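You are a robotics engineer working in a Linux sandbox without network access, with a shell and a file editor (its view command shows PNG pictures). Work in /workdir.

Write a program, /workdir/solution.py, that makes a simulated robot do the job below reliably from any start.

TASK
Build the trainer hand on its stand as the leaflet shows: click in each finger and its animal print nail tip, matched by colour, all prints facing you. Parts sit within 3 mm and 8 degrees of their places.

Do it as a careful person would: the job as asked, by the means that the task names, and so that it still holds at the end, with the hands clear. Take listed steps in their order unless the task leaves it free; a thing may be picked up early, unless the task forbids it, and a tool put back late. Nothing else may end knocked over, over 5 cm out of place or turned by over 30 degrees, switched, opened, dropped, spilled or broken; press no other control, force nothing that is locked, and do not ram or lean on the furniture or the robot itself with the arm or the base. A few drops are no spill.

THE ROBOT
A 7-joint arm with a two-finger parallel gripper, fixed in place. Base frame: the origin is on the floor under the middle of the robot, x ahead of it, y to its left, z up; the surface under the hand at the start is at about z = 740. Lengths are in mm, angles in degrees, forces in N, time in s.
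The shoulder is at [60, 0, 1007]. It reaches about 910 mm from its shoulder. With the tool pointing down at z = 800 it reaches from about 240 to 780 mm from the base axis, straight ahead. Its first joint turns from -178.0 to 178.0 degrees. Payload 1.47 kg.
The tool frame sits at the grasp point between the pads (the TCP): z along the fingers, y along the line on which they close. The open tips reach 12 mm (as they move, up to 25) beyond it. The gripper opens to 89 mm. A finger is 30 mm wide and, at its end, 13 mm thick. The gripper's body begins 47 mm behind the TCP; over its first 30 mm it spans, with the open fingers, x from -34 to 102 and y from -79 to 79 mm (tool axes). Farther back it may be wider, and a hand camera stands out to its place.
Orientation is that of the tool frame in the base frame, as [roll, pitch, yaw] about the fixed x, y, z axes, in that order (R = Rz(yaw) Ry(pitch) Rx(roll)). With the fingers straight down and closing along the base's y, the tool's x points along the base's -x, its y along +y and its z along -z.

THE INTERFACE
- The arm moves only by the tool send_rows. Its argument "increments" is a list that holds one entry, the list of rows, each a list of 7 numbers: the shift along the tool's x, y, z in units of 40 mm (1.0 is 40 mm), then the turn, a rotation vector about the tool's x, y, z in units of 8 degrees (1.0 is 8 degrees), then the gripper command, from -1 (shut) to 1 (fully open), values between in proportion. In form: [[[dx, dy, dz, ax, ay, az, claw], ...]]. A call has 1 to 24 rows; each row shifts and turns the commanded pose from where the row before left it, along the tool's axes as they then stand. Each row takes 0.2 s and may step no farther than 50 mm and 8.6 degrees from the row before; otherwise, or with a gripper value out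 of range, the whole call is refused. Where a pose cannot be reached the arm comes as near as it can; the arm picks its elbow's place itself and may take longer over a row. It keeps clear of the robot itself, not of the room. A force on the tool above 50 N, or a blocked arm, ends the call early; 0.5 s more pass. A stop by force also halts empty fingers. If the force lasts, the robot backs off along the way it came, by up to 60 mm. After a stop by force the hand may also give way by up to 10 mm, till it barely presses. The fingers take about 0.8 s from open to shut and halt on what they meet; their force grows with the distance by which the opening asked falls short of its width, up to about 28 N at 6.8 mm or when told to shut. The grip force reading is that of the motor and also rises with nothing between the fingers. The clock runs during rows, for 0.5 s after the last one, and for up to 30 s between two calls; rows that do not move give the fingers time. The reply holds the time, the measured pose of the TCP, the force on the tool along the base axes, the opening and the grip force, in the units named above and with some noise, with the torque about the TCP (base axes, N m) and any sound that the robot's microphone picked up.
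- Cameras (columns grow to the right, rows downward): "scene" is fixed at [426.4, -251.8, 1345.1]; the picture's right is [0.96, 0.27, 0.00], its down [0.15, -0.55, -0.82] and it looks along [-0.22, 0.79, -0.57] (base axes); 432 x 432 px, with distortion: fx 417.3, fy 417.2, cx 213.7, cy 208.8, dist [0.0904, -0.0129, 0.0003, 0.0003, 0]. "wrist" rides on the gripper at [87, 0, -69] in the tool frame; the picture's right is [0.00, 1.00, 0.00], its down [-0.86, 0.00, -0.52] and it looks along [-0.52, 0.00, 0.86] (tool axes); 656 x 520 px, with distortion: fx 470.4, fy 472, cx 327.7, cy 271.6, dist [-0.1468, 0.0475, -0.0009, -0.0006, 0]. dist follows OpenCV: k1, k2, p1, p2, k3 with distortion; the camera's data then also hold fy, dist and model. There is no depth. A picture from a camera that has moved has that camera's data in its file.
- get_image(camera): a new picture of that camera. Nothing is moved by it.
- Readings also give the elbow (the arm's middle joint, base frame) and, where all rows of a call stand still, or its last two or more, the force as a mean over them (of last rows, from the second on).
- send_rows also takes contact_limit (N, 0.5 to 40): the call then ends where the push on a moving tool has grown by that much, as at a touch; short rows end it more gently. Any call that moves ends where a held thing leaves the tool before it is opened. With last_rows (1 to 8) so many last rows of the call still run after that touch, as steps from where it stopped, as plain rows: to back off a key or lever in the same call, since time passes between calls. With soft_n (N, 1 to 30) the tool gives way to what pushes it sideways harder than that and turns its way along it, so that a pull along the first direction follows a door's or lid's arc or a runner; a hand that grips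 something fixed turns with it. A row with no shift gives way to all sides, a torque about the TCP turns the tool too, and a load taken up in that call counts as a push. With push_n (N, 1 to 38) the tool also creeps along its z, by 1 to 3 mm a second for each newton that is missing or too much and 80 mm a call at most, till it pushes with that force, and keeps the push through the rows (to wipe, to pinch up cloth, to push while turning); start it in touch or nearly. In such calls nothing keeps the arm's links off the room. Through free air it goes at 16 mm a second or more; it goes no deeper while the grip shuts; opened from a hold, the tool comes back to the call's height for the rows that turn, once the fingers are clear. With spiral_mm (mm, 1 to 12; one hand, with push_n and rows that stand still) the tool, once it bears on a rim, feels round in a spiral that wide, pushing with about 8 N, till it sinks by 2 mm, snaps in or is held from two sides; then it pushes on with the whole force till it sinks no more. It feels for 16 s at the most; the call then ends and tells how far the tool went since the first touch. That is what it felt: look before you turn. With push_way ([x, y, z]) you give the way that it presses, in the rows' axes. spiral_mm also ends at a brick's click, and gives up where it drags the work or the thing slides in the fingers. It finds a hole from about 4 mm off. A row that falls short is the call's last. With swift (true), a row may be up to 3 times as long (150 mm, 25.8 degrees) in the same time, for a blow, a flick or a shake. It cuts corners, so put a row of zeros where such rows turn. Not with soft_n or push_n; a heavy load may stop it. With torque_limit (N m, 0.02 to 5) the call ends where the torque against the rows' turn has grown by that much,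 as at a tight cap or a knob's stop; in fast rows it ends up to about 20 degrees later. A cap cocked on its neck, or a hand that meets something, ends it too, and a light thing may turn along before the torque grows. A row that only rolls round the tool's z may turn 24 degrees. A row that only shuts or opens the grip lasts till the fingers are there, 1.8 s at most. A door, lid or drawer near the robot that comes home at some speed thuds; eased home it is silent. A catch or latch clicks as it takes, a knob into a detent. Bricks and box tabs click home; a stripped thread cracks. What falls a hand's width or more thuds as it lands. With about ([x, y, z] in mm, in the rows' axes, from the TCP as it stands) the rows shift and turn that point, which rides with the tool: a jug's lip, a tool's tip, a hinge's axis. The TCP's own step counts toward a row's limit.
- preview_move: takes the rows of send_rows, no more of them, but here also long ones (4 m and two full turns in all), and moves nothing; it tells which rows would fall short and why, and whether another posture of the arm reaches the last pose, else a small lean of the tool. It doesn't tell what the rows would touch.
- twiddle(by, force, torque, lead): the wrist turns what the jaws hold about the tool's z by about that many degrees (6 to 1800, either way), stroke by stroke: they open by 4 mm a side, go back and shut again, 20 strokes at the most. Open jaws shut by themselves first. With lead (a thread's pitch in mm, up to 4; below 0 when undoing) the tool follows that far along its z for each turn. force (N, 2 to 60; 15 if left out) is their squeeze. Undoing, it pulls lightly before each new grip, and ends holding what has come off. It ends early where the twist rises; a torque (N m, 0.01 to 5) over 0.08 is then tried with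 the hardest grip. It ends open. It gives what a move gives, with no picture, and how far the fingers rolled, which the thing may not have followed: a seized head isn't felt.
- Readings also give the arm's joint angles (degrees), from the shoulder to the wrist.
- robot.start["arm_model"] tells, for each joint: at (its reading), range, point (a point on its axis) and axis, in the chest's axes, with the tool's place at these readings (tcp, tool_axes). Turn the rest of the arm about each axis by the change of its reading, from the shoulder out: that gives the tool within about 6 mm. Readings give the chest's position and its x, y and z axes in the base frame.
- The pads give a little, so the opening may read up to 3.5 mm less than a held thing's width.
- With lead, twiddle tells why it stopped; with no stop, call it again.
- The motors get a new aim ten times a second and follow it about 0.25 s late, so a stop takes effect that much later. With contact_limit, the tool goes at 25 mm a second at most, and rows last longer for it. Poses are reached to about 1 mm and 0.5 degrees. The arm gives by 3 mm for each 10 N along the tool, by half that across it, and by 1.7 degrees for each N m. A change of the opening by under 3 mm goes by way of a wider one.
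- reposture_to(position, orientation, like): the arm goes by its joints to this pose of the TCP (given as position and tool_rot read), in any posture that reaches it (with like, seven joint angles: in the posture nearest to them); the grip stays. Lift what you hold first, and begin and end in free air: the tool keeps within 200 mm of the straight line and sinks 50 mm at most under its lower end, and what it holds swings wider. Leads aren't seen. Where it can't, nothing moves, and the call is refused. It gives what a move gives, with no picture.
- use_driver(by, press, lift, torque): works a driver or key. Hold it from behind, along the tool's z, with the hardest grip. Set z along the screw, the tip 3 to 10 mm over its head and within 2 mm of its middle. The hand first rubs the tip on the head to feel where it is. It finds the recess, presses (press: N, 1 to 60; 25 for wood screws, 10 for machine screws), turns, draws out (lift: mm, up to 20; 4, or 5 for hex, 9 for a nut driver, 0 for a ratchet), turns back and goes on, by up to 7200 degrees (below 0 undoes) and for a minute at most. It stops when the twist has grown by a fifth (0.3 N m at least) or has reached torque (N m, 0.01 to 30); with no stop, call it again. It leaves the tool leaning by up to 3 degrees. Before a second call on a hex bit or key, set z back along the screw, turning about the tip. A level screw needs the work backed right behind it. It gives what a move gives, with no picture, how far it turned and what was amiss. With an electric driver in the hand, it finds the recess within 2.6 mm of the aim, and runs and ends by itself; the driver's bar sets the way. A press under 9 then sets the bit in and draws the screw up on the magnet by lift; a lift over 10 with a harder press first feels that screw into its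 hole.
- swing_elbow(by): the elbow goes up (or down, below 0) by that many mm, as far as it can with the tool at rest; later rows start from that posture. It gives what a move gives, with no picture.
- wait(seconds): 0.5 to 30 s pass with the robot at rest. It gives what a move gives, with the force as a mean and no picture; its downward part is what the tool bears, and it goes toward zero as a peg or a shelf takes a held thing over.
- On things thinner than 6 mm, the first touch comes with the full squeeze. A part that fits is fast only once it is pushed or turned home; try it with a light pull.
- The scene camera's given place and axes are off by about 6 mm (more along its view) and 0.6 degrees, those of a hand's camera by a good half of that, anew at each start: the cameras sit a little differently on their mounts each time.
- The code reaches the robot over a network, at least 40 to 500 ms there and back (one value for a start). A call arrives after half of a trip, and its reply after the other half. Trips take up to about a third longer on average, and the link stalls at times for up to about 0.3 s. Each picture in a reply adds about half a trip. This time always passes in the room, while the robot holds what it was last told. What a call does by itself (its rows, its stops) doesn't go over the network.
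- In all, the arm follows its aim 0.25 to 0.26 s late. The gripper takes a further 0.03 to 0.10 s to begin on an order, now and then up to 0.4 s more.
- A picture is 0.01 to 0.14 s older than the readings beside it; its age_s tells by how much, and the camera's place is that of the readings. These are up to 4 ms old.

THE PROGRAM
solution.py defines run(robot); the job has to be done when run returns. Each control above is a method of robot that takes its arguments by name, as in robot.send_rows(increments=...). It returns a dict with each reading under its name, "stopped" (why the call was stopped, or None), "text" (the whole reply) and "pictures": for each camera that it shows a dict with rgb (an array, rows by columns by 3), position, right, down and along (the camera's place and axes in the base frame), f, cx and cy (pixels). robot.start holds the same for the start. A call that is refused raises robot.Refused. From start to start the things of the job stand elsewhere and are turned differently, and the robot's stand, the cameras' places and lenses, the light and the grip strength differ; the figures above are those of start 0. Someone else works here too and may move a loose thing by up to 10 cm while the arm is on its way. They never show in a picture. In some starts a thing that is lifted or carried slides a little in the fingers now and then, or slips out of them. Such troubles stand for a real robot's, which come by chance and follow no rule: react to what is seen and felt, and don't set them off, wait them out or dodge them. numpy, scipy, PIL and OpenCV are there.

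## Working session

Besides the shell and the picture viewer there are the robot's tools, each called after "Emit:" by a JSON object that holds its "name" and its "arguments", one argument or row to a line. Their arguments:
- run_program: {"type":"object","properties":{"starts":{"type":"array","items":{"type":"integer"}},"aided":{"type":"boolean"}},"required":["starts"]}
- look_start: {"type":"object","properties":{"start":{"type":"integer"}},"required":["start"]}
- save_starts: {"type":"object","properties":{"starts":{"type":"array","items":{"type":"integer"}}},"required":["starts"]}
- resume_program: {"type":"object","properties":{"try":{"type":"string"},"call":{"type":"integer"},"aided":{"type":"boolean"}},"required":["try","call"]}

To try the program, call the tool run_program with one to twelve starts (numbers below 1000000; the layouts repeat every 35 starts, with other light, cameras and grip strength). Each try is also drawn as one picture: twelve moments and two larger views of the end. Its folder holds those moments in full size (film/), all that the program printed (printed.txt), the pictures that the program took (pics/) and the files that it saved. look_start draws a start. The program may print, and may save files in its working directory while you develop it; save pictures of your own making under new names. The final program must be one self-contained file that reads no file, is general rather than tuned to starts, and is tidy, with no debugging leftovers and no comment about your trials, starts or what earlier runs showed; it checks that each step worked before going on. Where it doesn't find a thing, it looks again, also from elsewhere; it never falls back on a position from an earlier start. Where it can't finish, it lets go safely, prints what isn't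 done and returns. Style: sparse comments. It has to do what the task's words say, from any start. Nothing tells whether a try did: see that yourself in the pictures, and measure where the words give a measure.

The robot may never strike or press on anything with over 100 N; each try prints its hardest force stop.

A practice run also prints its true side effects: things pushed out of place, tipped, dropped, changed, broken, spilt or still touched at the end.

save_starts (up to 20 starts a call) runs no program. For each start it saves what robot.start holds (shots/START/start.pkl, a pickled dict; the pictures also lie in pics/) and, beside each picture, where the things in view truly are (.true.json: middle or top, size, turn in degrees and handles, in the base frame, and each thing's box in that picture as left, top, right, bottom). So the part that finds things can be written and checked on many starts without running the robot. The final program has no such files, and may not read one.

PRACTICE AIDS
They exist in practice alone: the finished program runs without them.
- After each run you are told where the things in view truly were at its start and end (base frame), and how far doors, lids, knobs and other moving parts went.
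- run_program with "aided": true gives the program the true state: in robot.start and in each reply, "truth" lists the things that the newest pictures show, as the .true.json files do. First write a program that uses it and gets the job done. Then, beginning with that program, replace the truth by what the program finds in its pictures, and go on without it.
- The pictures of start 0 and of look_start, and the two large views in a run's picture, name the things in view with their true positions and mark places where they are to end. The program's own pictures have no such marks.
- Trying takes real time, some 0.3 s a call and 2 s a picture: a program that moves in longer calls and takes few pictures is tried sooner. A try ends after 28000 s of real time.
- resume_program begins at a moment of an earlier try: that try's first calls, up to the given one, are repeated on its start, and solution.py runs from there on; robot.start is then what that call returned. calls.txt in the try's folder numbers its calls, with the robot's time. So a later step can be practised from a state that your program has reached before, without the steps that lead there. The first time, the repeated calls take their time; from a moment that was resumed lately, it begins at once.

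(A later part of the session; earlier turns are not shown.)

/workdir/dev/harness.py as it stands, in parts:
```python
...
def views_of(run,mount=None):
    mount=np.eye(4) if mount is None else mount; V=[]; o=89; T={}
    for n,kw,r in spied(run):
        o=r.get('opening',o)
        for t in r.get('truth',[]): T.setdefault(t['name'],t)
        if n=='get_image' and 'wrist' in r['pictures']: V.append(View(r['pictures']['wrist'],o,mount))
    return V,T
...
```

```bash
cd /workdir/dev; cat src/c_vision.py src/d_arm.py
```

```text
# ---------------------------------------------------------------- pictures

CAMERA = pose([86.8, 0, -69.5], turn(Y, -31.16) @ turn(UP, 90))


def looking(target, azimuth, elevation, away):
    """The tool pose from which the wrist camera looks at the target."""
    along = heading(azimuth) * np.cos(np.radians(elevation)) - UP * np.sin(np.radians(elevation))
    right = heading(azimuth + 90)
    return pose(target - along * away, np.stack([right, np.cross(along, right), along], 1)) @ inv(CAMERA)


class View:
    """A picture of the wrist camera; mount is the error of that camera's given place."""

    def __init__(self, picture, opening, mount):
        axes = np.stack([picture["right"], picture["down"], picture["along"]], 1)
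        self.given = pose(picture["position"], Rotation.from_matrix(axes).as_matrix())
        self.tool, self.opening, self.mount = self.given @ inv(CAMERA), opening, mount
        self.f = np.array([picture["f"], picture.get("fy", picture["f"])])
        self.centre = np.array([picture["cx"], picture["cy"]])
        self.dist = np.array(picture.get("dist", np.zeros(5)), float)
        self.rgb = picture["rgb"]
        self.size = np.array(self.rgb.shape[1::-1])
        self.hand = jaws_mesh(opening)

    @property
    def image(self):
        return cv2.GaussianBlur(self.rgb.astype(np.float32), (0, 0), 0.6)

    @property
    def T(self):
        return self.given @ self.mount

    def pixels(self, points):
        """Pixels of points given in the camera's frame."""
        x, y = np.moveaxis(points[..., :2] / np.maximum(points[..., 2:], 1), -1, 0)
        r = np.minimum(x * x + y * y, 1.5)
        k1, k2, p1, p2, k3 = self.dist
        gain = 1 + r * (k1 + r * (k2 + r * k3))
        u = x * gain + 2 * p1 * x * y + p2 * (r + 2 * x * x)
        v = y * gain + p1 * (r + 2 * y * y) + 2 * p2 * x * y
        return np.stack([u, v], -1) * self.f + self.centre

    def project(self, points):
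        return self.pixels(apply(inv(self.T), points))

    def inside(self, uv, margin=4):
        return ((uv > margin) & (uv < self.size - 1 - margin)).all(-1)

    def parent(self, thing):
        """The frame that the thing's pose is given in, seen from the camera."""
        return inv(self.T) @ self.tool if thing.held else inv(self.T)

    def cast(self, things, rays):
        """Depth, material and normal of what each ray meets first; material -1 is the background."""
        depth, material, normal = np.full(len(rays), np.inf), np.full(len(rays), -1), np.zeros((len(rays), 3))
        bodies = [(t.mesh, self.parent(t) @ t.T) for t in things] + [(self.hand, inv(self.T) @ self.tool)]
        directions = unit(np.c_[rays, np.ones(len(rays))])
        for mesh, T in bodies:
            middle = apply(T, mesh.middle)
            if norm(np.cross(directions, middle), axis=1).min(initial=np.inf) > mesh.radius:
                continue
            face, z = mesh.cast(T, rays)
            first = z < depth
            depth[first], material[first] = z[first], mesh.material[face[first]]
            normal[first] = mesh.N[face[first]] @ T[:3, :3].T
        return depth, material, normal


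def outline(view, thing, others, step):
    """Points on the thing's visible edges: camera frame, pixel, pixel normal, materials on both sides."""
    mesh, T = thing.mesh, view.parent(thing) @ thing.T
    front = mesh.facing(inv(T)[:3, 3])[mesh.sides]
    edges = mesh.edges[(front[:, 0] != front[:, 1]) | (mesh.sharp & front[:, 0])]
    A, B = apply(T, mesh.V[edges[:, 0]]), apply(T, mesh.V[edges[:, 1]])
    length = np.minimum(norm(view.pixels(A) - view.pixels(B), axis=1), 1000) + 1e-9
    total = np.cumsum(length)
    at = np.arange(step / 2, total[-1], step)
    k = np.searchsorted(total, at)
    P = B[k] + ((total[k] - at) / length[k])[:, None] * (A - B)[k]
    uv = view.pixels(P)
    normal = unit(view.pixels(P + 0.01 * (B - A)[k]) - uv)[:, ::-1] * [1, -1]
    ok = view.inside(uv) & (P[:, 2] > 20)
    P, uv, normal = P[ok], uv[ok], normal[ok]
    rays = P[:, :2] / P[:, 2:] + np.array([-0.3, 0.3, -2, 2])[:, None, None] * normal / view.f
    depth, material, N = view.cast([thing] + [t for t in others if t is not thing], rays.reshape(-1, 2))
    depth, material, N = depth.reshape(4, -1), material.reshape(4, -1), N.reshape(4, -1, 3)
    ok = (depth[:2].max(0) > P[:, 2] - 0.6) & (depth[:2].min(0) > P[:, 2] - 3) & (material[:2] == material[2:]).all(0)
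    ok &= (material[0] != material[1]) | ((N[2] * N[3]).sum(1) < 0.8) | (abs(np.diff(np.minimum(depth[:2], 1e4), axis=0))[0] > 15)
    ok &= apply(view.T, P)[:, 2] > TABLE - 1.5
    return P[ok], uv[ok], normal[ok], material[:2, ok].T


def find_edges(image, uv, normal, materials, reach):
    """How far along its normal each outline point finds an edge, and how clear that edge is."""
    s = np.arange(-reach - 2, reach + 2.01, 0.5)
    line = uv[:, None] + s[:, None] * normal[:, None]
    along = (normal[:, ::-1] * [1, -1])[:, None]
    profile = np.mean([cv2.remap(image, (line + k * along).astype(np.float32), None, cv2.INTER_CUBIC,
                                 borderMode=cv2.BORDER_REPLICATE) for k in (-1, 0, 1)], 0)
    slope = norm(profile[:, 4:] - profile[:, :-4], axis=2)[:, :] * 0 + norm(profile[:, 3:-1] - profile[:, 1:-3], axis=2)
    s = s[2:-2]
    peak = np.zeros(slope.shape, bool)
    peak[:, 1:-1] = (slope[:, 1:-1] >= slope[:, 2:]) & (slope[:, 1:-1] > slope[:, :-2])
    score = np.sqrt(slope) * peak * np.exp(-0.85 * (s / reach) ** 2) * (abs(s) <= reach)
    i, k = np.arange(len(uv)), np.clip(score.argmax(1), 1, len(s) - 2)
    a, b, c = slope[i, k - 1], slope[i, k], slope[i, k + 1]
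    offset = s[k] + np.clip(0.25 * (a - c) / np.minimum(a - 2 * b + c, -1e-6), -0.5, 0.5)
    return offset, np.clip((b - 2) / 8, 0, 1) * (score[i, k] > 0)


def refine(targets, others, reaches=(8, 5, 3, 2, 2), calibrate=False):
    """Fits (thing, views, doubt) targets to the edges in their views; returns the shares of edges found.

    Doubt is the spread of a thing's present pose: three shifts and three turns about its middle.
    With calibrate, the camera's mount is fitted along with them.
    """
    mount = targets[0][1][0].mount
    spread = np.concatenate([doubt for _, _, doubt in targets] + [MOUNT_DOUBT if calibrate else np.full(6, 1e-6)])
    moved = np.r_[np.zeros(6 * len(targets)), untwist(mount) if calibrate else np.zeros(6)]
    images = {id(view): view.image for _, views, _ in targets for view in views}
    for reach in reaches:
        rows = [np.zeros((0, len(moved) + 3))]
        for n, (thing, views, _) in enumerate(targets):
            for view in views:
                P, uv, normal, materials = outline(view, thing, others, 3 if reach < 4 else 5)
                if not len(P):
                    continue
                offset, weight = find_edges(images[id(view)], uv, normal, materials, reach)
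                g = np.stack([((view.pixels(P + 0.01 * e) - uv) * normal).sum(1) * 100 for e in np.eye(3)], 1)
                parent, J = view.parent(thing), np.zeros((len(P), len(moved)))
                J[:, 6 * n:6 * n + 3] = g @ parent[:3, :3]
                J[:, 6 * n + 3:6 * n + 6] = np.radians(np.cross(P - apply(parent, thing.middle), g) @ parent[:3, :3])
                J[:, -6:] = -np.c_[g, np.radians(np.cross(P, g))]
                rows.append(np.c_[J, offset, weight, np.full(len(P), n)])
        rows = np.vstack(rows)
        J, (offset, weight, owner), step = rows[:, :-3], rows[:, -3:].T, np.zeros(len(moved))
        for _ in range(6):
            w = 0.3 * weight / (1 + ((offset - J @ step) / max(reach / 3, 0.7)) ** 2) ** 2
            step = np.linalg.solve(J.T @ (J * w[:, None]) + np.diag(spread ** -2.0), J.T @ (w * offset) - moved / spread ** 2)
        moved += step
        for (thing, _, _), x in zip(targets, step.reshape(-1, 6)):
            thing.T = pose(thing.middle) @ twist(x) @ pose(-thing.middle) @ thing.T
        mount[:] = mount @ twist(step[-6:])
    found = (weight > 0.3) & (abs(offset - J @ step) < 1.2)
    return [found[owner == n].sum() / max((owner == n).sum(), 30) for n in range(len(targets))]


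MOUNT_DOUBT = np.array([4, 4, 6, 0.5, 0.5, 0.5])


# ---------------------------------------------------------------- the arm

OPEN = 89.0


def tip_reach(opening):
    """How far the jaws' tips lie beyond the TCP."""
    return np.sqrt(55 ** 2 - (opening / 2 - 9) ** 2) - 29.8


def hand_boxes(opening):
    """Middles and half sizes of boxes round the hand, in the tool frame; the first four are the jaws."""
    y, z = max(opening, 0) / 2, tip_reach(opening)
    boxes = []
    for a, b in (([-15, y, z - 40], [15, y + 13, z]), ([-19, y, z - 50], [19, y + 24, z - 28]),
                 ([-19, 0, -75], [19, max(y + 35, 58), z - 45])):
        boxes += [(a, b), ([a[0], -b[1], a[2]], [b[0], -a[1], b[2]])]
    boxes += [([-33, -52, -80], [33, 52, -47]), ([-40, -56, -175], [40, 56, -80]), ([70, -18, -105], [110, 18, -62]),
              ([30, -10, -125], [80, 10, -85]), ([-58, -25, -125], [-30, 25, -76])]
    boxes = np.array(boxes, float)
    return boxes.mean(1), (boxes[:, 1] - boxes[:, 0]) / 2


def jaws_mesh(opening):
    mesh = Mesh()
    for (x, y, z), (a, b, c) in list(zip(*hand_boxes(opening)))[:4]:
        mesh.block(x, y, a + 1, b, z - c, z + c + 1, HAND)
    return mesh.done()


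def hand_gap(T, opening, cloud):
    """The least distance of the hand from the table and from the cloud."""
    middle, half = hand_boxes(opening)
    gap = apply(T, middle[:, None] + half[:, None] * CORNERS)[..., 2].min() - TABLE
    P = (cloud - T[:3, 3]) @ T[:3, :3]
    P = P[((P > [-110, -130, -220]) & (P < [160, 130, 80])).all(1)]
    d = abs(P[:, None] - middle) - half
    return min(gap, (norm(np.maximum(d, 0), axis=2) + np.minimum(d.max(2), 0)).min(initial=50))


class Kinematics:
    def __init__(self, start):
        model, chest, axes = start["arm_model"], np.array(start["chest position"]), np.array(start["chest axes"]).T
        self.at = np.radians(model["at"])
        self.low, self.high = np.radians(np.array(model["range"]) + [4, -4]).T
        self.low[3], self.high[3] = np.radians([30, 160])
        self.points, self.axes = np.array(model["point"]) @ axes.T + chest, unit(np.array(model["axis"]) @ axes.T)
        tool_axes = Rotation.from_matrix(axes @ np.array(model["tool_axes"]).T).as_matrix()
        self.tool = pose(axes @ model["tcp"] + chest, tool_axes)
        self.skew = np.cross(np.eye(3)[None], self.axes[:, None])
        self.shoulder = self.points[1]

    def forward(self, q):
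        """The tool's pose, and a point and the direction of each joint's axis."""
        d = (q - self.at)[:, None, None]
        M = np.tile(np.eye(4), (7, 1, 1))
        M[:, :3, :3] += np.sin(d) * self.skew + (1 - np.cos(d)) * self.skew @ self.skew
        M[:, :3, 3] = self.points - (M[:, :3, :3] @ self.points[..., None])[..., 0]
        for i in range(1, 7):
            M[i] = M[i - 1] @ M[i]
        R = M[:, :3, :3]
        return M[6] @ self.tool, (R @ self.points[..., None])[..., 0] + M[:, :3, 3], (R @ self.axes[..., None])[..., 0]

    def track(self, T, q, rounds=40, relax=4):
        """Joint angles near q that reach T, or None."""
        q = np.clip(q, self.low, self.high)
        for i in range(rounds):
            tool, points, axes = self.forward(q)
            error = np.r_[(T[:3, 3] - tool[:3, 3]) / 300, np.radians(turn_of(T[:3, :3] @ tool[:3, :3].T))]
            if error @ error < 1e-6 and i >= relax:
                return q
            J = np.vstack([np.cross(axes, tool[:3, 3] - points).T / 300, axes.T])
            pull = -q * [0, 0, 0.3, 0, 0.08, 0, 0] * (i < relax)
            for _ in range(2):
                step = pull + J.T @ np.linalg.solve(J @ J.T + 2e-4 * np.eye(6), error - J @ pull)
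                free = ~(((q <= self.low) & (step < 0)) | ((q >= self.high) & (step > 0)))
                if free.all():
                    break
                J, pull = J * free, pull * free
            q = np.clip(q + step * min(1, 0.5 / (abs(step).max() + 1e-9)), self.low, self.high)
        return None

    def wrist(self, T):
        return T[:3, 3] - 247 * T[:3, 2] - self.shoulder

    def postures(self, T):
        """Easy postures that reach T, the easiest first."""
        if norm(self.wrist(T)) > 722:
            return []
        azimuth = bearing(self.wrist(T))
        roll = wrap(azimuth - bearing(T[:3, 0] * (1 - T[2, 2]) + T[:3, 2] * T[2, 0]))
        rolls = [roll] + [roll - np.sign(roll) * 360] * int(abs(roll) > 130)
        found = [self.track(T, np.radians([azimuth, 23, 0, 97, 0, 52, r])) for r in rolls]
        return sorted((q for q in found if q is not None and self.strain(q) < 3), key=self.strain)

    @staticmethod
    def strain(q):
        d = np.degrees(q)
        over = np.maximum([(abs(d[6]) - 150) / 30, (50 - d[3]) / 20, (d[3] - 145) / 15], 0)
        return (d[2] / 50) ** 2 + (d[4] / 70) ** 2 + over @ over

    def drawn_in(self, T):
        """T, shifted towards or away from the shoulder until it is well within reach."""
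        d = self.wrist(T)
        r = np.hypot(*d[:2])
        near, far = np.sqrt(max(340 ** 2 - d[2] ** 2, 200 ** 2)), np.sqrt(max(680 ** 2 - d[2] ** 2, 200 ** 2))
        return shifted(T, np.r_[d[:2], 0] / r * (np.clip(r, near, far) - r))

    def links_gap(self, q, cloud):
        """The least distance of the forearm and the wrist from the table and from the cloud."""
        T, points, axes = self.forward(q)
        top, gap = T[:3, 3] - 247 * T[:3, 2], 100
        for a, b, r in ((points[5] - 330 * axes[4], points[5], 75), (points[5], top, 62),
                        (top, T[:3, 3] - 175 * T[:3, 2], 52)):
            P = cloud[cloud[:, 2] > min(a[2], b[2]) - r - 40] - a
            t = np.clip(P @ (b - a) / ((b - a) @ (b - a)), 0, 1)
            gap = min(gap, min(a[2], b[2]) - r - TABLE, norm(P - t[:, None] * (b - a), axis=1).min(initial=200) - r)
        return gap


class Arm:
    def __init__(self, robot):
        self.robot, self.kin, self.mount = robot, Kinematics(robot.start), np.eye(4)
        self.read(robot.start)
        self.take_aim()
        self.width = OPEN

    def read(self, reply):
        self.reply, self.opening, self.q = reply, reply["opening"], np.radians(reply["joint angles"])
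        self.T = pose(reply["position"], Rotation.from_euler("xyz", reply["tool_rot"], degrees=True).as_matrix())
        self.force = np.array(reply.get("mean force", reply["force"]))
        return reply

    def take_aim(self):
        self.aim = self.T.copy()

    def follow(self, path, **options):
        """Runs through the poses; False if the call was stopped or fell short."""
        for i in range(0, len(path), 24):
            rows = []
            for T in path[i:i + 24]:
                step = untwist(inv(self.aim) @ T) / [40, 40, 40, 8, 8, 8]
                rows.append(step.tolist() + [float(np.clip(2 * self.width / OPEN - 1, -1, 1))])
                self.aim = T
            reply = self.read(self.robot.send_rows(increments=[rows], **options))
            if reply["stopped"] or any(key.startswith("out of reach") for key in reply):
                self.take_aim()
                return False
        if {"push_n", "soft_n"} & set(options):
            self.take_aim()
        return True

    def line(self, T, step=40, rest=0, **options):
        return self.follow(between(self.aim, T, step) + [T] * rest, **options)

    def settle(self, T, within=0.7, tries=4):
        """Goes to a near pose and corrects what the readings show."""
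        self.line(T, 8, rest=1)
        for _ in range(tries):
            if distance(self.T, T) < within and angle(self.T, T) < 0.5:
                break
            self.aim = self.aim @ twist(0.7 * untwist(inv(self.aim) @ self.T))
            self.line(T, 8, rest=1)

    def stay(self, rows, **options):
        return self.follow([self.aim] * rows, **options)

    def grip(self, width, rows=1):
        self.width = width
        self.stay(rows)

    def swing(self, T, q):
        try:
            turned = Rotation.from_matrix(T[:3, :3]).as_euler("xyz", degrees=True)
            self.read(self.robot.reposture_to(position=T[:3, 3].tolist(), orientation=turned.tolist(),
                                              like=np.degrees(q).tolist()))
        except self.robot.Refused:
            return False
        if self.reply["stopped"] or distance(self.T, T) > 3:
            self.take_aim()
            return False
        self.aim = T
        return True

    def gap(self, T, q, cloud, load):
        gap = min(hand_gap(T, max(self.opening, self.width), cloud), self.kin.links_gap(q, cloud))
        if load is not None:
            P = load.cloud[::4] @ T[:3, :3].T + T[:3, 3]
            near = cloud[norm(cloud - P.mean(0), axis=1) < load.mesh.radius + 50]
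            gap = min(gap, P[:, 2].min() - TABLE, cKDTree(near).query(P)[0].min() - 2 if len(near) else 50)
        return gap

    def route(self, goal, cloud, load):
        """Legs to the goal that keep clear of the cloud: (pose, None) is straight, (pose, q) is by the joints."""
        kin, start = self.kin, self.aim
        ends = kin.postures(goal)
        if not ends:
            return None
        first, last = self.gap(start, self.q, cloud, load), self.gap(goal, ends[0], cloud, load)

        def clear(T, q, margin):
            need = min(margin, first + 0.2 * distance(T, start), last + 0.2 * distance(T, goal)) - 3
            return self.gap(T, q, cloud, load) >= need

        def straight(A, B, q):
            for T in between(A, B, 20):
                q = kin.track(T, q, 12, 1)
                if q is None or not clear(T, q, 20):
                    return None
            return q

        def by_joints(q, end):
            steps = np.linspace(q, end, int(abs(end - q).max() / 0.06) + 2)[1:]
            return all(clear(kin.forward(s)[0], s, 35) for s in steps)

        low = min(start[2, 3], goal[2, 3])
        for lift in (0, 30, 60, 100, 150, 200, 260, 320):
            A, B = [kin.drawn_in(shifted(T, UP * (low + lift - T[2, 3]))) if low + lift > T[2, 3] + 1 else T
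                    for T in (start, goal)]
            q = straight(start, A, self.q)
            if q is None:
                continue
            legs = [(A, None)] * (A is not start)
            if angle(A, B) < 50:
                end = straight(A, B, q)
                end = None if end is None else straight(B, goal, end)
                if end is not None and kin.strain(end) < kin.strain(ends[0]) + 0.4:
                    return legs + [(B, None)] + [(goal, None)] * (B is not goal)
            for end in ends:
                above = kin.track(B, end)
                if above is not None and straight(B, goal, above) is not None and by_joints(q, above):
                    return legs + [(B, above)] + [(goal, None)] * (B is not goal)
        return None

    def travel(self, goal, cloud, load=None, rest=0):
        legs = self.route(goal, cloud, load)
        if legs is None:
            return False
        path = []
        for T, q in legs:
            if q is None:
                path += between(path[-1] if path else self.aim, T, 30 if load else 45)
                continue
            if (path and not self.follow(path)) or not self.swing(T, q):
                return False
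            path = []
        path += [goal] * rest
        return not path or self.follow(path)

    def picture(self):
        return View(self.robot.get_image(camera="wrist")["pictures"]["wrist"], self.opening, self.mount)
```

```bash
cd /workdir/dev; cat harness.py exp2.py exp4.py layouts.py; cat /tmp/py
```

```text
from lib import *
import pickle,time,sys
np.set_printoptions(suppress=True,precision=2,linewidth=200)
CAL=pickle.load(open('/workdir/dev/cal.pkl','rb'))
def truth_cloud(T,skip=()):
    C=[]
    for n,t in T.items():
        if any(s in n for s in skip): continue
        h=np.array(t['size'])/2
        if t['tilt']>30: h=h[[0,2,1]]
        P=box_cloud(-h,h,8 if h.max()<150 else 20)
        if 'leaflet' in n: P=P[P[:,2]<(P[:,1]+h[1])/h[1]*h[2]*1.3-h[2]+15]
        C.append(P@turn(UP,t['yaw']).T+t['centre'])
    return np.vstack(C)
def down(p,yaw): return pose(p,turn(UP,yaw)@np.diag([1.,-1,-1]))
def overlay(view,things,others=()):
    im=(np.clip(view.rgb.astype(float)*1.5/255,0,1)**0.85*255).astype(np.uint8); im=cv2.resize(im,None,fx=2,fy=2,interpolation=cv2.INTER_CUBIC)
    for t in things:
        P,uv,n,m=outline(view,t,list(things)+list(others),4)
        for p in uv*2+.5: cv2.circle(im,(int(p[0]*16),int(p[1]*16)),14,(0,255,255),-1,cv2.LINE_AA,4)
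    return im
def brief(A):
    r=A.reply; extra={k:v for k,v in r.items() if k not in('text','pictures','truth','clock','position','tool_rot','force','moment','opening','gripper_force','joint angles','elbow','chest position','chest axes','mean force','arm_model') and v is not None and not k.startswith('joints allow') and not k.startswith('stopped in')}
    extra={k[:40]:str(v)[:(45 if k=='stopped' and 'as much' in v else 200)] for k,v in extra.items()}
    return '%.0fs p%s f%s m%s o%.1f %s'%(r['clock'],r['position'],A.force.round(1),r['moment'],r['opening'],extra)
class Spy:
    def __init__(s,robot): s._r=robot; s.start=robot.start; s.Refused=robot.Refused; s.log=[]; s.f=open('spy.pkl','wb'); s.dump(('start',{},robot.start))
    def dump(s,x):
        r=dict(x[2])
        if 'pictures' in r: r['pictures']={k:dict(p,rgb=cv2.imencode('.png',p['rgb'])[1]) for k,p in r['pictures'].items()}
        pickle.dump((x[0],x[1],r),s.f); s.f.flush()
    def __getattr__(s,n):
        def call(**kw):
            r=getattr(s._r,n)(**kw); s.dump((n,kw,r)); return r
        return call
def spied(run):
    import glob
    f=open(glob.glob(f'/workdir/runs/{run}*/spy.pkl')[0],'rb'); L=[]
    while True:
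        try: L.append(pickle.load(f))
        except Exception: break
        for p in L[-1][2].get('pictures',{}).values(): p['rgb']=cv2.imdecode(p['rgb'],1)
    return L
def tool_of(r): return pose(r['position'],Rotation.from_euler('xyz',r['tool_rot'],degrees=True).as_matrix())
def views_of(run,mount=None):
    mount=np.eye(4) if mount is None else mount; V=[]; o=89; T={}
    for n,kw,r in spied(run):
        o=r.get('opening',o)
        for t in r.get('truth',[]): T.setdefault(t['name'],t)
        if n=='get_image' and 'wrist' in r['pictures']: V.append(View(r['pictures']['wrist'],o,mount))
    return V,T
def true_things(T):
    out=[]
    def add(n,mesh,Tm,c=None): t=Thing(n,mesh,c); t.T=Tm; out.append(t)
    for n,t in T.items():
        c=np.array(t['centre']); U=upright([*c[:2],740],t['yaw'])
        if n=='hand stand': add(n,stand_mesh(),U)
        if n=='trainer palm': add(n,palm_mesh(),U@pose([14.5,0,0]))
        if n=='finger holder': add(n,holder_mesh(FINGER_HOLDER),U)
        if n=='tip holder': add(n,holder_mesh(TIP_HOLDER),U)
        for i in range(5):
            if n=='trainer '+FINGER_NAMES[i]:
                m=finger_mesh(i); R=turn(UP,t['yaw'])@turn(X,t['tilt'] if t['tilt']<99 else -t['tilt'])
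                add(n,m,pose(c-R@(m.middle-[0,0,.6]),R),i)
            if n==PRINT_NAMES[i]+' nail tip': add(n,nail_mesh(i),shifted(U,UP*20),i)
    return out
from harness import *
def run(robot):
    robot=Spy(robot); sys.stdout=open('out.txt','w',buffering=1)
    A=Arm(robot); T={t['name']:t for t in robot.start['truth']}
    T.update({t['name']:t for t in robot.get_image(camera='wrist')['truth']})
    start={(246,430):'005',(331,274):'007_start5',(249,513):'007_start6',(235,319):'007_start13'}[tuple(int(v) for v in T['hand stand']['centre'][:2])]
    A.mount[:]=twist(CAL['m'+start][:6])
    palm,stand=Thing('palm',palm_mesh()),Thing('stand',stand_mesh())
    t=T['trainer palm']; palm.T=upright([*t['centre'][:2],740],t['yaw'])@pose([14.2,0,0]); t=T['hand stand']; stand.T=upright([*t['centre'][:2],740],t['yaw'])
    cloud=truth_cloud(T); UPR=np.array([2,2,.5,.2,.2,2]); INH=np.array([2,.5,2,1,3,1]); n=[0]
    def save(v,things): n[0]+=1; cv2.imwrite('o%d.png'%n[0],overlay(v,things)[::-1,::-1,::-1])
    def best(Ts): return min((T_ for T_ in Ts if A.kin.postures(T_)),key=lambda T_:abs(A.kin.postures(T_)[0][6]))
    def look(thing,G,doubt=UPR,load=None):
        ok=A.travel(G,cloud,load,rest=3); v=A.picture(); T0=thing.T; s=refine([(thing,[v],doubt)],[]); print('look',thing.name,ok,s,untwist(inv(T0)@thing.T)); save(v,[thing])
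    def pick(thing,z,width,x=0,y=0):
        G=best([thing.T@down([x,y,z],a) for a in(0,180)]); rel=inv(thing.T)@G; A.width=width
        look(thing,shifted(G,UP*45)); G=thing.T@rel; A.settle(G); A.grip(0,3); print('grip',brief(A))
        thing.T=inv(A.T)@thing.T; thing.held=True
        A.line(shifted(A.aim,UP*40),8,3); print('lift',brief(A)); T0=thing.T.copy()
        v=A.picture(); print(refine([(thing,[v],INH)],[]),untwist(inv(T0)@thing.T)); save(v,[thing])
    def insert(thing,seat,depth,forces,width):
        def where(s): print(s,untwist(inv(seat)@A.T@thing.T),brief(A))
        at=lambda z:seat@pose([0,0,z])@inv(thing.T)
        print(A.travel(at(depth+22),cloud,thing),brief(A))
        if A.opening<1: raise Trouble
        A.settle(at(depth+3)); where('near'); save(A.picture(),[thing])
        A.line(at(-2),3,contact_limit=3); where('touch')
        if (inv(seat)@A.T@thing.T)[2,3]>depth-3: A.stay(8,push_n=8,spiral_mm=3); where('spiral')
        for f in forces:
            A.stay(8,push_n=f,soft_n=2); where('push %d'%f)
            if 'click' in A.reply['text']: break
        for k in range(12):
            A.line(shifted(A.aim,UP*2),2,1); where('pull')
            if A.force[2]<-9 or (inv(seat)@A.T@thing.T)[2,3]>3: break
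        save(A.picture(),[thing])
        A.take_aim(); A.line(at(-6),2,contact_limit=10); where('down'); A.stay(6,push_n=1); where('ease')
        A.grip(width,2); thing.T=seat; thing.held=False; A.take_aim(); A.line(shifted(A.aim,UP*50),10); where('off')
    look(stand,best([stand.T@down([0,0,170],a) for a in(0,180)]))
    pick(palm,131 if start!='007_start6' else 118,50)
    cloud=truth_cloud(T,['palm']); flip=180 if start in('007_start6','007_start13') else 0
    insert(palm,stand.T@upright([0,0,STAND_TOP],flip),25,(10,20,35),50)
    cloud=np.vstack([cloud,palm.cloud]); look(palm,best([palm.T@down([0,0,190],a) for a in(0,180)]))
    T.update({t['name']:t for t in robot.get_image(camera='scene')['truth']})
    f=Thing('middle',finger_mesh(2)); t=T['trainer middle finger']; f.T=upright([*t['centre'][:2],760],t['yaw'])
    pick(f,73-28+25,40); cloud=np.vstack([truth_cloud(T,['palm','middle']),palm.cloud])
    insert(f,palm.T@pose(SOCKETS[2]),13,(5,10,20,30),40)
    cloud=np.vstack([cloud,f.cloud]); look(f,best([f.T@down([0,0,115],a) for a in(0,180)]))
    nl=Thing('tiger',nail_mesh(2)); t=T['tiger nail tip']; nl.T=upright([*t['centre'][:2],760],t['yaw'])
    pick(nl,29-9+24.5,24,y=-.5); cloud=np.vstack([truth_cloud(T,['palm','middle','tiger']),palm.cloud,f.cloud])
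    insert(nl,f.T@pose(slot_of(2)),7,(3,6,10,16),24)
    look(f,best([f.T@down([0,0,125],a) for a in(0,180)]))
from harness import *
def run(robot):
    robot=Spy(robot); sys.stdout=open('out.txt','w',buffering=1)
    A=Arm(robot); T={t['name']:t for t in robot.start['truth']}
    roof=box_cloud([-100,200,1000],[800,900,1005],40)[:0]
    A.line(A.kin.drawn_in(shifted(A.aim,UP*(1120-A.aim[2,3]))))
    for az in (78,53,28):
        G=looking(heading(az)*610+[A.kin.shoulder[0],0,TABLE],az+180,100,450)
        print(az,G[:3,3],np.degrees(A.kin.postures(G)),A.travel(G,roof,rest=2),brief(A)); T.update({t['name']:t for t in robot.get_image(camera='wrist')['truth']})
    start={(331,274):'007_start5',(235,319):'007_start13'}.get(tuple(int(v) for v in T['hand stand']['centre'][:2]))
    if not start: return
    A.mount[:]=twist(CAL['m'+start][:6])
    palm,stand=Thing('palm',palm_mesh()),Thing('stand',stand_mesh())
    t=T['trainer palm']; palm.T=upright([*t['centre'][:2],740],t['yaw'])@pose([14.2,0,0]); t=T['hand stand']; stand.T=upright([*t['centre'][:2],740],t['yaw'])
    cloud=truth_cloud(T); UPR=np.array([2,2,.5,.2,.2,2]); INH=np.array([2,.5,2,1,3,1])
    def best(Ts): return min((T_ for T_ in Ts if A.kin.postures(T_)),key=lambda T_:abs(A.kin.postures(T_)[0][6]))
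    def look(thing,G,doubt=UPR,load=None):
        ok=A.travel(G,cloud,load,rest=3); v=A.picture(); T0=thing.T; s=refine([(thing,[v],doubt)],[]); print('look',thing.name,ok,s,untwist(inv(T0)@thing.T))
    look(stand,best([stand.T@down([0,0,170],a) for a in(0,180)]))
    G=best([palm.T@down([0,0,118],a) for a in(0,180)]); rel=inv(palm.T)@G; A.width=55
    look(palm,shifted(G,UP*55)); A.settle(palm.T@rel); A.grip(0,3); print('grip',brief(A))
    palm.T=inv(A.T)@palm.T; palm.held=True
    A.line(shifted(A.aim,UP*50),8,3); v=A.picture(); print(refine([(palm,[v],INH)],[])); cloud=truth_cloud(T,['palm'])
    seat=stand.T@upright([0,0,STAND_TOP],0)
    def where(s): print(s,untwist(inv(seat)@A.T@palm.T),brief(A))
    at=lambda z:seat@pose([0,0,z])@inv(palm.T)
    print(A.travel(at(47),cloud,palm),brief(A)); A.settle(at(28)); A.line(at(-2),3,contact_limit=3); where('touch')
    for k in range(6):
        seat=shifted(seat@upright([0,0,0],15),[0,14,0] if start=='007_start13' else [0,0,0]); A.follow(between(A.aim,at(2),4,3)); where('turn')
    A.line(at(-2),2,contact_limit=3); A.grip(55,2); A.line(shifted(A.aim,UP*60),10); A.picture()
import json,pickle,numpy as np,cv2
def truth(s):
    T={}
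    for c in('scene','wrist'):
        for t in json.load(open(f'/workdir/shots/{s}/pics/000_{c}.true.json'))['things']: T[t['name']]=t
    return T
if __name__=='__main__':
  for s in range(38):
    T=truth(s)
    def f(n):
        if n not in T: return '%-22s'%'?'
        t=T[n]; return '%-22s'%('%d,%d,%d y%d t%d'%(*t['centre'],t['yaw'],t['tilt']))
    print(s,' '.join(k+':'+f(n) for k,n in [('S','hand stand'),('P','trainer palm'),('N','snake nail tip'),('L','trainer hand leaflet'),('H','finger holder')]))
    print('     ',' '.join(k+':'+f(n) for k,n in [('th','trainer thumb'),('in','trainer index finger'),('mi','trainer middle finger'),('ri','trainer ring finger'),('li','trainer little finger')]))
#!/bin/bash
cd /workdir/dev; PYTHONPATH=/workdir/dev:$PYTHONPATH exec python3 "$@"
```

View /workdir/start0/pics/000_scene.png

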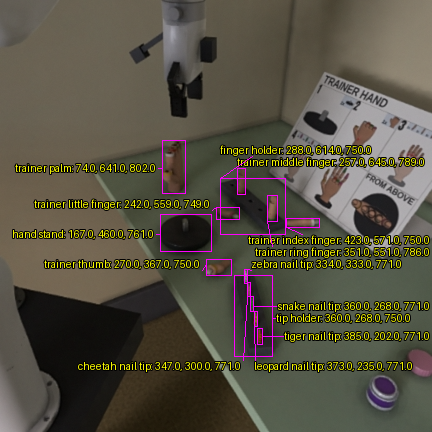

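```bash
cd /workdir/dev; /tmp/py layouts.py; ls /workdir/runs /workdir/runs/013_start4 /workdir/runs/013_start4/pics; cat /workdir/shots/4/pics/000_scene.true.json | head -c 3000
```

```text
0 S:167,460,761 y116 t0    P:74,641,802 y92 t0      N:360,268,771 y-69 t0    L:?                      H:288,614,750 y-45 t0   
      th:270,367,750 y159 t95   in:423,571,750 y-68 t92   mi:257,645,789 y-45 t0    ri:351,551,786 y-45 t0    li:242,559,749 y-121 t91 
1 S:246,430,761 y-45 t0    P:105,552,802 y-65 t0    N:422,262,771 y-85 t0    L:434,711,873 y-46 t0    H:330,612,750 y-45 t0   
      th:138,389,750 y142 t95   in:337,477,750 y-53 t92   mi:299,643,789 y-45 t0    ri:393,549,786 y-45 t0    li:294,509,749 y48 t95   
2 S:279,500,761 y-132 t0   P:221,689,802 y-83 t0    N:458,363,771 y-46 t0    L:?                      H:?                     
      th:511,513,750 y-124 t95  in:352,593,750 y-39 t92   mi:363,680,789 y-45 t0    ri:457,586,786 y-45 t0    li:480,695,749 y122 t91  
3 S:332,391,761 y-121 t0   P:232,564,802 y-54 t0    N:438,181,771 y-34 t0    L:?                      H:395,508,750 y-45 t0   
      th:563,357,750 y66 t95    in:533,493,750 y-45 t92   mi:363,539,789 y-45 t0    ri:457,445,786 y-45 t0    li:452,577,749 y-86 t91  
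4 S:267,500,761 y68 t0     P:154,615,802 y8 t0      N:456,361,771 y-56 t0    L:?                      H:?                     
      th:306,768,750 y44 t95    in:447,622,750 y-152 t92  mi:277,677,789 y-42 t0    ri:376,587,786 y-42 t0    li:343,703,748 y7 t100   
5 S:331,274,761 y-47 t0    P:291,417,802 y35 t0     N:450,148,771 y-47 t0    L:?                      H:371,570,750 y-57 t0   
      th:201,352,750 y84 t95    in:394,535,785 y-57 t0    mi:346,607,789 y-57 t0    ri:419,496,786 y-57 t0    li:411,572,749 y17 t91   
6 S:249,513,761 y126 t0    P:131,650,802 y116 t0    N:393,323,771 y-67 t0    L:?                      H:?                     
      th:319,575,753 y103 t68   in:390,660,750 y-153 t92  mi:292,681,789 y-45 t0    ri:387,586,786 y-45 t0    li:327,646,778 y-45 t0   
7 S:358,376,761 y24 t0     P:143,541,802 y91 t0     N:495,210,771 y-14 t0    L:?                      H:?                     
      th:262,571,750 y-169 t95  in:522,467,750 y-139 t92  mi:363,539,789 y-45 t0    ri:457,445,786 y-45 t0    li:378,650,749 y135 t91  
8 S:295,373,761 y-46 t0    P:229,489,802 y46 t0     N:501,333,771 y-62 t0    L:?                      H:?                     
      th:145,376,750 y156 t95   in:344,466,750 y61 t92    mi:328,574,789 y-45 t0    ri:422,480,786 y-45 t0    li:444,559,749 y-87 t91  
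9 S:218,399,761 y131 t0    P:119,570,802 y-30 t0    N:366,227,771 y-60 t0    L:591,627,873 y-44 t0    H:326,463,750 y-38 t0   
      th:235,655,750 y31 t95    in:374,483,750 y-136 t92  mi:291,490,789 y-38 t0    ri:396,408,786 y-38 t0    li:305,627,749 y174 t91  
10 S:277,368,761 y0 t0      P:89,532,802 y-71 t0     N:449,203,771 y-45 t0    L:?                      H:374,541,750 y-41 t0   
      th:537,384,750 y145 t95   in:426,591,750 y-142 t92  mi:341,570,789 y-41 t0    ri:441,483,786 y-41 t0    li:209,453,748 y130 t100 
11 S:280,440,761 y23 t0     P:240,648,802 y37 t0     N:478,323,771 y-61 t0    L:?                      H:?                     
      th:134,491,749 y-34 t100  in:422,485,750 y-142 t92  mi:412,605,789 y-34 t0    ri:522,530,786 y-34 t0    li:323,572,749 y-130 t91 
12 S:259,314,761 y117 t0    P:154,624,802 y-103 t0   N:506,268,771 y-35 t0    L:?                      H:359,472,750 y-45 t0   
      th:188,447,749 y-40 t100  in:442,498,750 y-178 t92  mi:328,504,789 y-45 t0    ri:422,410,786 y-45 t0    li:386,364,749 y-140 t91 
13 S:235,319,761 y-64 t0    P:192,493,802 y139 t0    N:388,214,771 y-58 t0    L:?                      H:324,508,750 y-45 t0   
      th:122,381,750 y40 t95    in:286,435,750 y130 t92   mi:292,539,789 y-45 t0    ri:387,445,786 y-45 t0    li:320,584,749 y-133 t91 
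14 S:330,402,761 y-53 t0    P:190,564,802 y114 t0    N:493,249,771 y-57 t0    L:?                      H:460,568,750 y-51 t0   
      th:283,593,750 y-69 t95   in:487,536,785 y-51 t0    mi:432,603,789 y-51 t0    ri:516,500,786 y-51 t0    li:340,548,749 y-81 t91  
15 S:323,464,761 y44 t0     P:161,623,802 y-175 t0   N:528,496,771 y-34 t0    L:?                      H:?                     
      th:213,759,749 y-161 t100 in:337,724,750 y-138 t92  mi:298,646,789 y-43 t0    ri:395,555,786 y-43 t0    li:446,719,749 y-118 t95 
16 S:317,491,761 y-41 t0    P:440,312,802 y13 t0     N:567,333,771 y-46 t0    L:?                      H:430,614,750 y-45 t0   
      th:414,554,750 y-161 t95  in:306,662,750 y65 t92    mi:399,645,789 y-45 t0    ri:493,551,786 y-45 t0    li:364,589,749 y-4 t91   
17 S:198,376,761 y43 t0     P:21,620,802 y-42 t0     N:303,236,771 y-69 t0    L:?                      H:?                     
      th:31,435,750 y-78 t95    in:284,455,750 y61 t92    mi:257,574,789 y-45 t0    ri:351,480,786 y-45 t0    li:302,601,749 y-151 t91 
18 S:402,421,761 y-54 t0    P:?                      N:594,306,771 y-19 t0    L:?                      H:474,537,750 y-54 t0   
      th:305,602,749 y141 t100  in:543,590,750 y-155 t92  mi:448,572,789 y-54 t0    ri:526,465,786 y-54 t0    li:368,663,749 y14 t91   
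19 S:310,378,761 y48 t0     P:142,609,802 y-36 t0    N:532,345,771 y-15 t0    L:?                      H:359,543,750 y-45 t0   
      th:177,438,749 y-148 t100 in:245,488,750 y50 t92    mi:328,574,789 y-45 t0    ri:422,480,786 y-45 t0    li:465,521,749 y-148 t91 
20 S:377,373,761 y-40 t0    P:289,312,802 y131 t0    N:487,188,771 y-51 t0    L:?                      H:?                     
      th:567,378,750 y-125 t95  in:545,532,750 y-170 t92  mi:434,539,789 y-45 t0    ri:528,445,786 y-45 t0    li:427,448,748 y28 t100  
21 S:275,435,761 y54 t0     P:73,676,802 y-144 t0    N:482,319,771 y-37 t0    L:?                      H:?                     
      th:197,599,750 y32 t95    in:379,692,750 y-116 t92  mi:328,645,789 y-45 t0    ri:422,551,786 y-45 t0    li:321,553,748 y-13 t100 
22 S:276,376,761 y-55 t0    P:220,637,802 y27 t0     N:526,305,771 y-50 t0    L:?                      H:395,508,750 y-45 t0   
      th:403,277,749 y-137 t100 in:338,459,750 y-144 t92  mi:363,539,789 y-45 t0    ri:457,445,786 y-45 t0    li:394,381,749 y14 t94   
23 S:390,389,761 y48 t0     P:283,487,802 y-41 t0    N:560,241,771 y-34 t0    L:?                      H:?                     
      th:384,744,750 y-156 t95  in:589,594,750 y46 t92    mi:462,554,789 y-43 t0    ri:559,463,786 y-43 t0    li:496,653,749 y157 t91  
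24 S:400,319,761 y22 t0     P:305,590,802 y-3 t0     N:617,298,771 y-27 t0    L:?                      H:501,543,750 y-45 t0   
      th:646,476,749 y156 t100  in:513,626,750 y51 t92    mi:469,574,789 y-45 t0    ri:563,480,786 y-45 t0    li:425,485,749 y-176 t91 
25 S:311,385,761 y-114 t0   P:?                      N:549,253,771 y-17 t0    L:?                      H:?                     
      th:574,371,750 y21 t95    in:501,591,750 y48 t92    mi:399,574,789 y-45 t0    ri:493,480,786 y-45 t0    li:382,505,749 y-173 t91 
26 S:186,395,761 y-42 t0    P:76,488,802 y-93 t0     N:346,415,771 y-47 t0    L:?                      H:?                     
      th:381,536,750 y-64 t95   in:211,513,750 y-136 t92  mi:164,662,789 y-47 t0    ri:256,565,786 y-47 t0    li:344,608,749 y74 t91   
27 S:366,353,761 y-102 t0   P:245,538,802 y-36 t0    N:509,218,771 y-41 t0    L:?                      H:?                     
      th:372,621,750 y-161 t95  in:568,421,750 y-131 t92  mi:399,504,789 y-45 t0    ri:493,410,786 y-45 t0    li:475,544,749 y62 t91   
28 S:277,459,761 y149 t0    P:?                      N:504,297,771 y-7 t0     L:?                      H:359,543,750 y-45 t0   
      th:473,508,750 y23 t95    in:455,549,749 y-80 t97   mi:328,574,789 y-45 t0    ri:422,480,786 y-45 t0    li:397,605,749 y138 t91  
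29 S:332,462,761 y-49 t0    P:207,621,802 y-36 t0    N:523,320,771 y-32 t0    L:?                      H:430,614,750 y-45 t0   
      th:392,337,749 y-124 t100 in:436,519,750 y-92 t92   mi:399,645,789 y-45 t0    ri:493,551,786 y-45 t0    li:433,696,749 y-12 t91  
30 S:147,392,761 y-55 t0    P:150,723,802 y-74 t0    N:326,267,771 y-49 t0    L:?                      H:?                     
      th:122,541,749 y111 t100  in:286,445,750 y-8 t92    mi:302,621,789 y-61 t0    ri:367,505,786 y-61 t0    li:227,525,749 y-13 t91  
31 S:120,399,761 y-176 t0   P:149,600,802 y58 t0     N:271,219,771 y-48 t0    L:?                      H:?                     
      th:210,495,750 y52 t95    in:391,551,750 y-122 t92  mi:312,584,789 y-54 t0    ri:390,477,786 y-54 t0    li:292,390,749 y39 t91   
32 S:352,423,761 y-90 t0    P:210,550,802 y-119 t0   N:514,231,771 y-48 t0    L:?                      H:465,578,750 y-45 t0   
      th:579,433,749 y159 t100  in:499,680,750 y133 t92   mi:434,610,789 y-45 t0    ri:528,516,786 y-45 t0    li:444,508,748 y33 t100  
33 S:159,426,761 y-164 t0   P:383,612,802 y-60 t0    N:375,272,771 y-39 t0    L:?                      H:?                     
      th:117,572,750 y31 t95    in:329,414,750 y46 t92    mi:201,611,789 y-46 t0    ri:293,516,786 y-46 t0    li:364,477,749 y20 t91   
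34 S:322,418,761 y-40 t0    P:149,481,802 y-43 t0    N:533,327,771 y-26 t0    L:?                      H:?                     
      th:389,690,750 y-55 t95   in:524,624,750 y47 t92    mi:345,607,789 y-43 t0    ri:443,517,786 y-43 t0    li:380,574,778 y-43 t0   
35 S:167,460,761 y116 t0    P:74,641,802 y92 t0      N:360,268,771 y-69 t0    L:?                      H:?                     
      th:270,367,750 y159 t95   in:423,571,750 y-68 t92   mi:257,645,789 y-45 t0    ri:351,551,786 y-45 t0    li:242,559,749 y-121 t91 
36 S:246,430,761 y-45 t0    P:105,552,802 y-65 t0    N:422,262,771 y-85 t0    L:?                      H:?                     
      th:138,389,750 y142 t95   in:337,477,750 y-53 t92   mi:299,643,789 y-45 t0    ri:393,549,786 y-45 t0    li:294,509,749 y48 t95   
37 S:279,500,761 y-132 t0   P:221,689,802 y-83 t0    N:458,363,771 y-46 t0    L:?                      H:?                     
      th:511,513,750 y-124 t95  in:352,593,750 y-39 t92   mi:363,681,789 y-45 t0    ri:457,586,786 y-45 t0    li:480,695,749 y122 t91  
/workdir/runs:
002_start1
004_start1
005_start1
006_start1
007_start13
007_start5
007_start6
008_start1
009_start1
009_start6
010_start1
011_start1
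012_start1
012_start6
013_start11
013_start13
013_start15
013_start17
013_start24
013_start32
013_start4
013_start5

/workdir/runs/013_start4:
calls.txt
film
film.png
out.txt
pics
printed.txt
solution.py
spy.pkl

/workdir/runs/013_start4/pics:
000_scene.json
000_scene.png
000_wrist.json
000_wrist.png
005_wrist.json
005_wrist.png
007_wrist.json
007_wrist.png
010_wrist.json
010_wrist.png
{"time_s": 0.0, "things": [{"name": "hand stand", "centre": [267.0, 500.0, 761.0], "size": [120.0, 120.0, 43.0], "yaw": 68.0, "tilt": 0, "foot_top_z": [740.0, 783.0], "box": [173, 213, 227, 257]}, {"name": "trainer palm", "centre": [154.0, 615.0, 802.0], "size": [118.0, 40.0, 124.0], "yaw": 8.0, "tilt": 0, "foot_top_z": [740.0, 864.0], "box": [155, 148, 202, 198]}, {"name": "trainer thumb", "centre": [306.0, 768.0, 750.0], "size": [30.0, 22.0, 63.0], "yaw": 44.0, "tilt": 95, "foot_top_z": [734.0, 766.0], "box": [253, 159, 264, 179]}, {"name": "leopard nail tip", "centre": [476.0, 331.0, 771.0], "size": [14.0, 4.0, 36.0], "yaw": -56.0, "tilt": 0, "foot_top_z": [753.0, 789.0], "box": [262, 321, 266, 334]}, {"name": "trainer index finger", "centre": [447.0, 622.0, 750.0], "size": [24.0, 20.0, 77.0], "yaw": -152.0, "tilt": 92, "foot_top_z": [736.0, 763.0], "box": [289, 210, 300, 236]}, {"name": "zebra nail tip", "centre": [417.0, 419.0, 771.0], "size": [14.0, 4.0, 36.0], "yaw": -56.0, "tilt": 0, "foot_top_z": [753.0, 789.0], "box": [249, 273, 252, 285]}, {"name": "trainer middle finger", "centre": [277.0, 677.0, 789.0], "size": [20.0, 20.0, 85.0], "yaw": -42.0, "tilt": 0, "foot_top_z": [747.0, 832.0], "box": [231, 161, 240, 187]}, {"name": "tiger nail tip", "centre": [496.0, 302.0, 771.0], "size": [14.0, 4.0, 36.0], "yaw": -56.0, "tilt": 0, "foot_top_z": [753.0, 789.0], "box": [267, 340, 271,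 353]}, {"name": "trainer ring finger", "centre": [376.0, 587.0, 786.0], "size": [20.0, 19.0, 79.0], "yaw": -42.0, "tilt": 0, "foot_top_z": [747.0, 826.0], "box": [256, 199, 266, 223]}, {"name": "snake nail tip", "centre": [456.0, 361.0, 771.0], "size": [14.0, 4.0, 36.0], "yaw": -56.0, "tilt": 0, "foot_top_z": [753.0, 789.0], "box": [257, 304, 261, 316]}, {"name": "trainer little finger", "centre": [343.0, 703.0, 748.0], "size": [26.0, 18.0, 63.0], "yaw": 7.0, "tilt": 100, "foot_top_z": [727.0, 769.0], "box": [259, 178, 268, 199]}, {"name": "cheetah nail tip", "centre": [437.0, 390.0, 771.0], "size": [14.0, 4.0, 36.0], "yaw": -56.0, "tilt": 0, "foot_top_z": [753.0, 789.0], "box": [253, 289, 257, 300]}]}
```

```bash
cd /workdir/dev; cat mont.py; cat > /tmp/m1.py <<'E'
from harness import *
rows=[]
for s in (4,11,15):
    V,T=views_of('013_start%d'%s)
    rows.append(np.hstack([(np.clip(v.rgb[::-1,::-1].astype(float)*1.5/255,0,1)**0.85*255).astype(np.uint8) for v in V]))
cv2.imwrite('/tmp/a.png',np.vstack(rows)[...,::-1])
E
/tmp/py /tmp/m1.py
```

```text
import pickle,numpy as np,cv2,sys
def mont(ims,cols,fn,gain=1.6,flip=True):
    ims=[(i[::-1,::-1] if flip else i) for i in ims]
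    while len(ims)%cols: ims.append(np.zeros_like(ims[0]))
    M=np.vstack([np.hstack(ims[r:r+cols]) for r in range(0,len(ims),cols)])
    M=(np.clip(M.astype(float)*gain/255,0,1)**0.85*255).astype(np.uint8)
    cv2.imwrite(fn,M[...,::-1])
def crop(im,c,h,w,z):
    p=np.pad(im,((400,400),(400,400),(0,0)))
    x,y=int(c[0])+400,int(c[1])+400
    return cv2.resize(p[y-h//2:y+h//2,x-w//2:x+w//2],None,fx=z,fy=z,interpolation=cv2.INTER_CUBIC)
```

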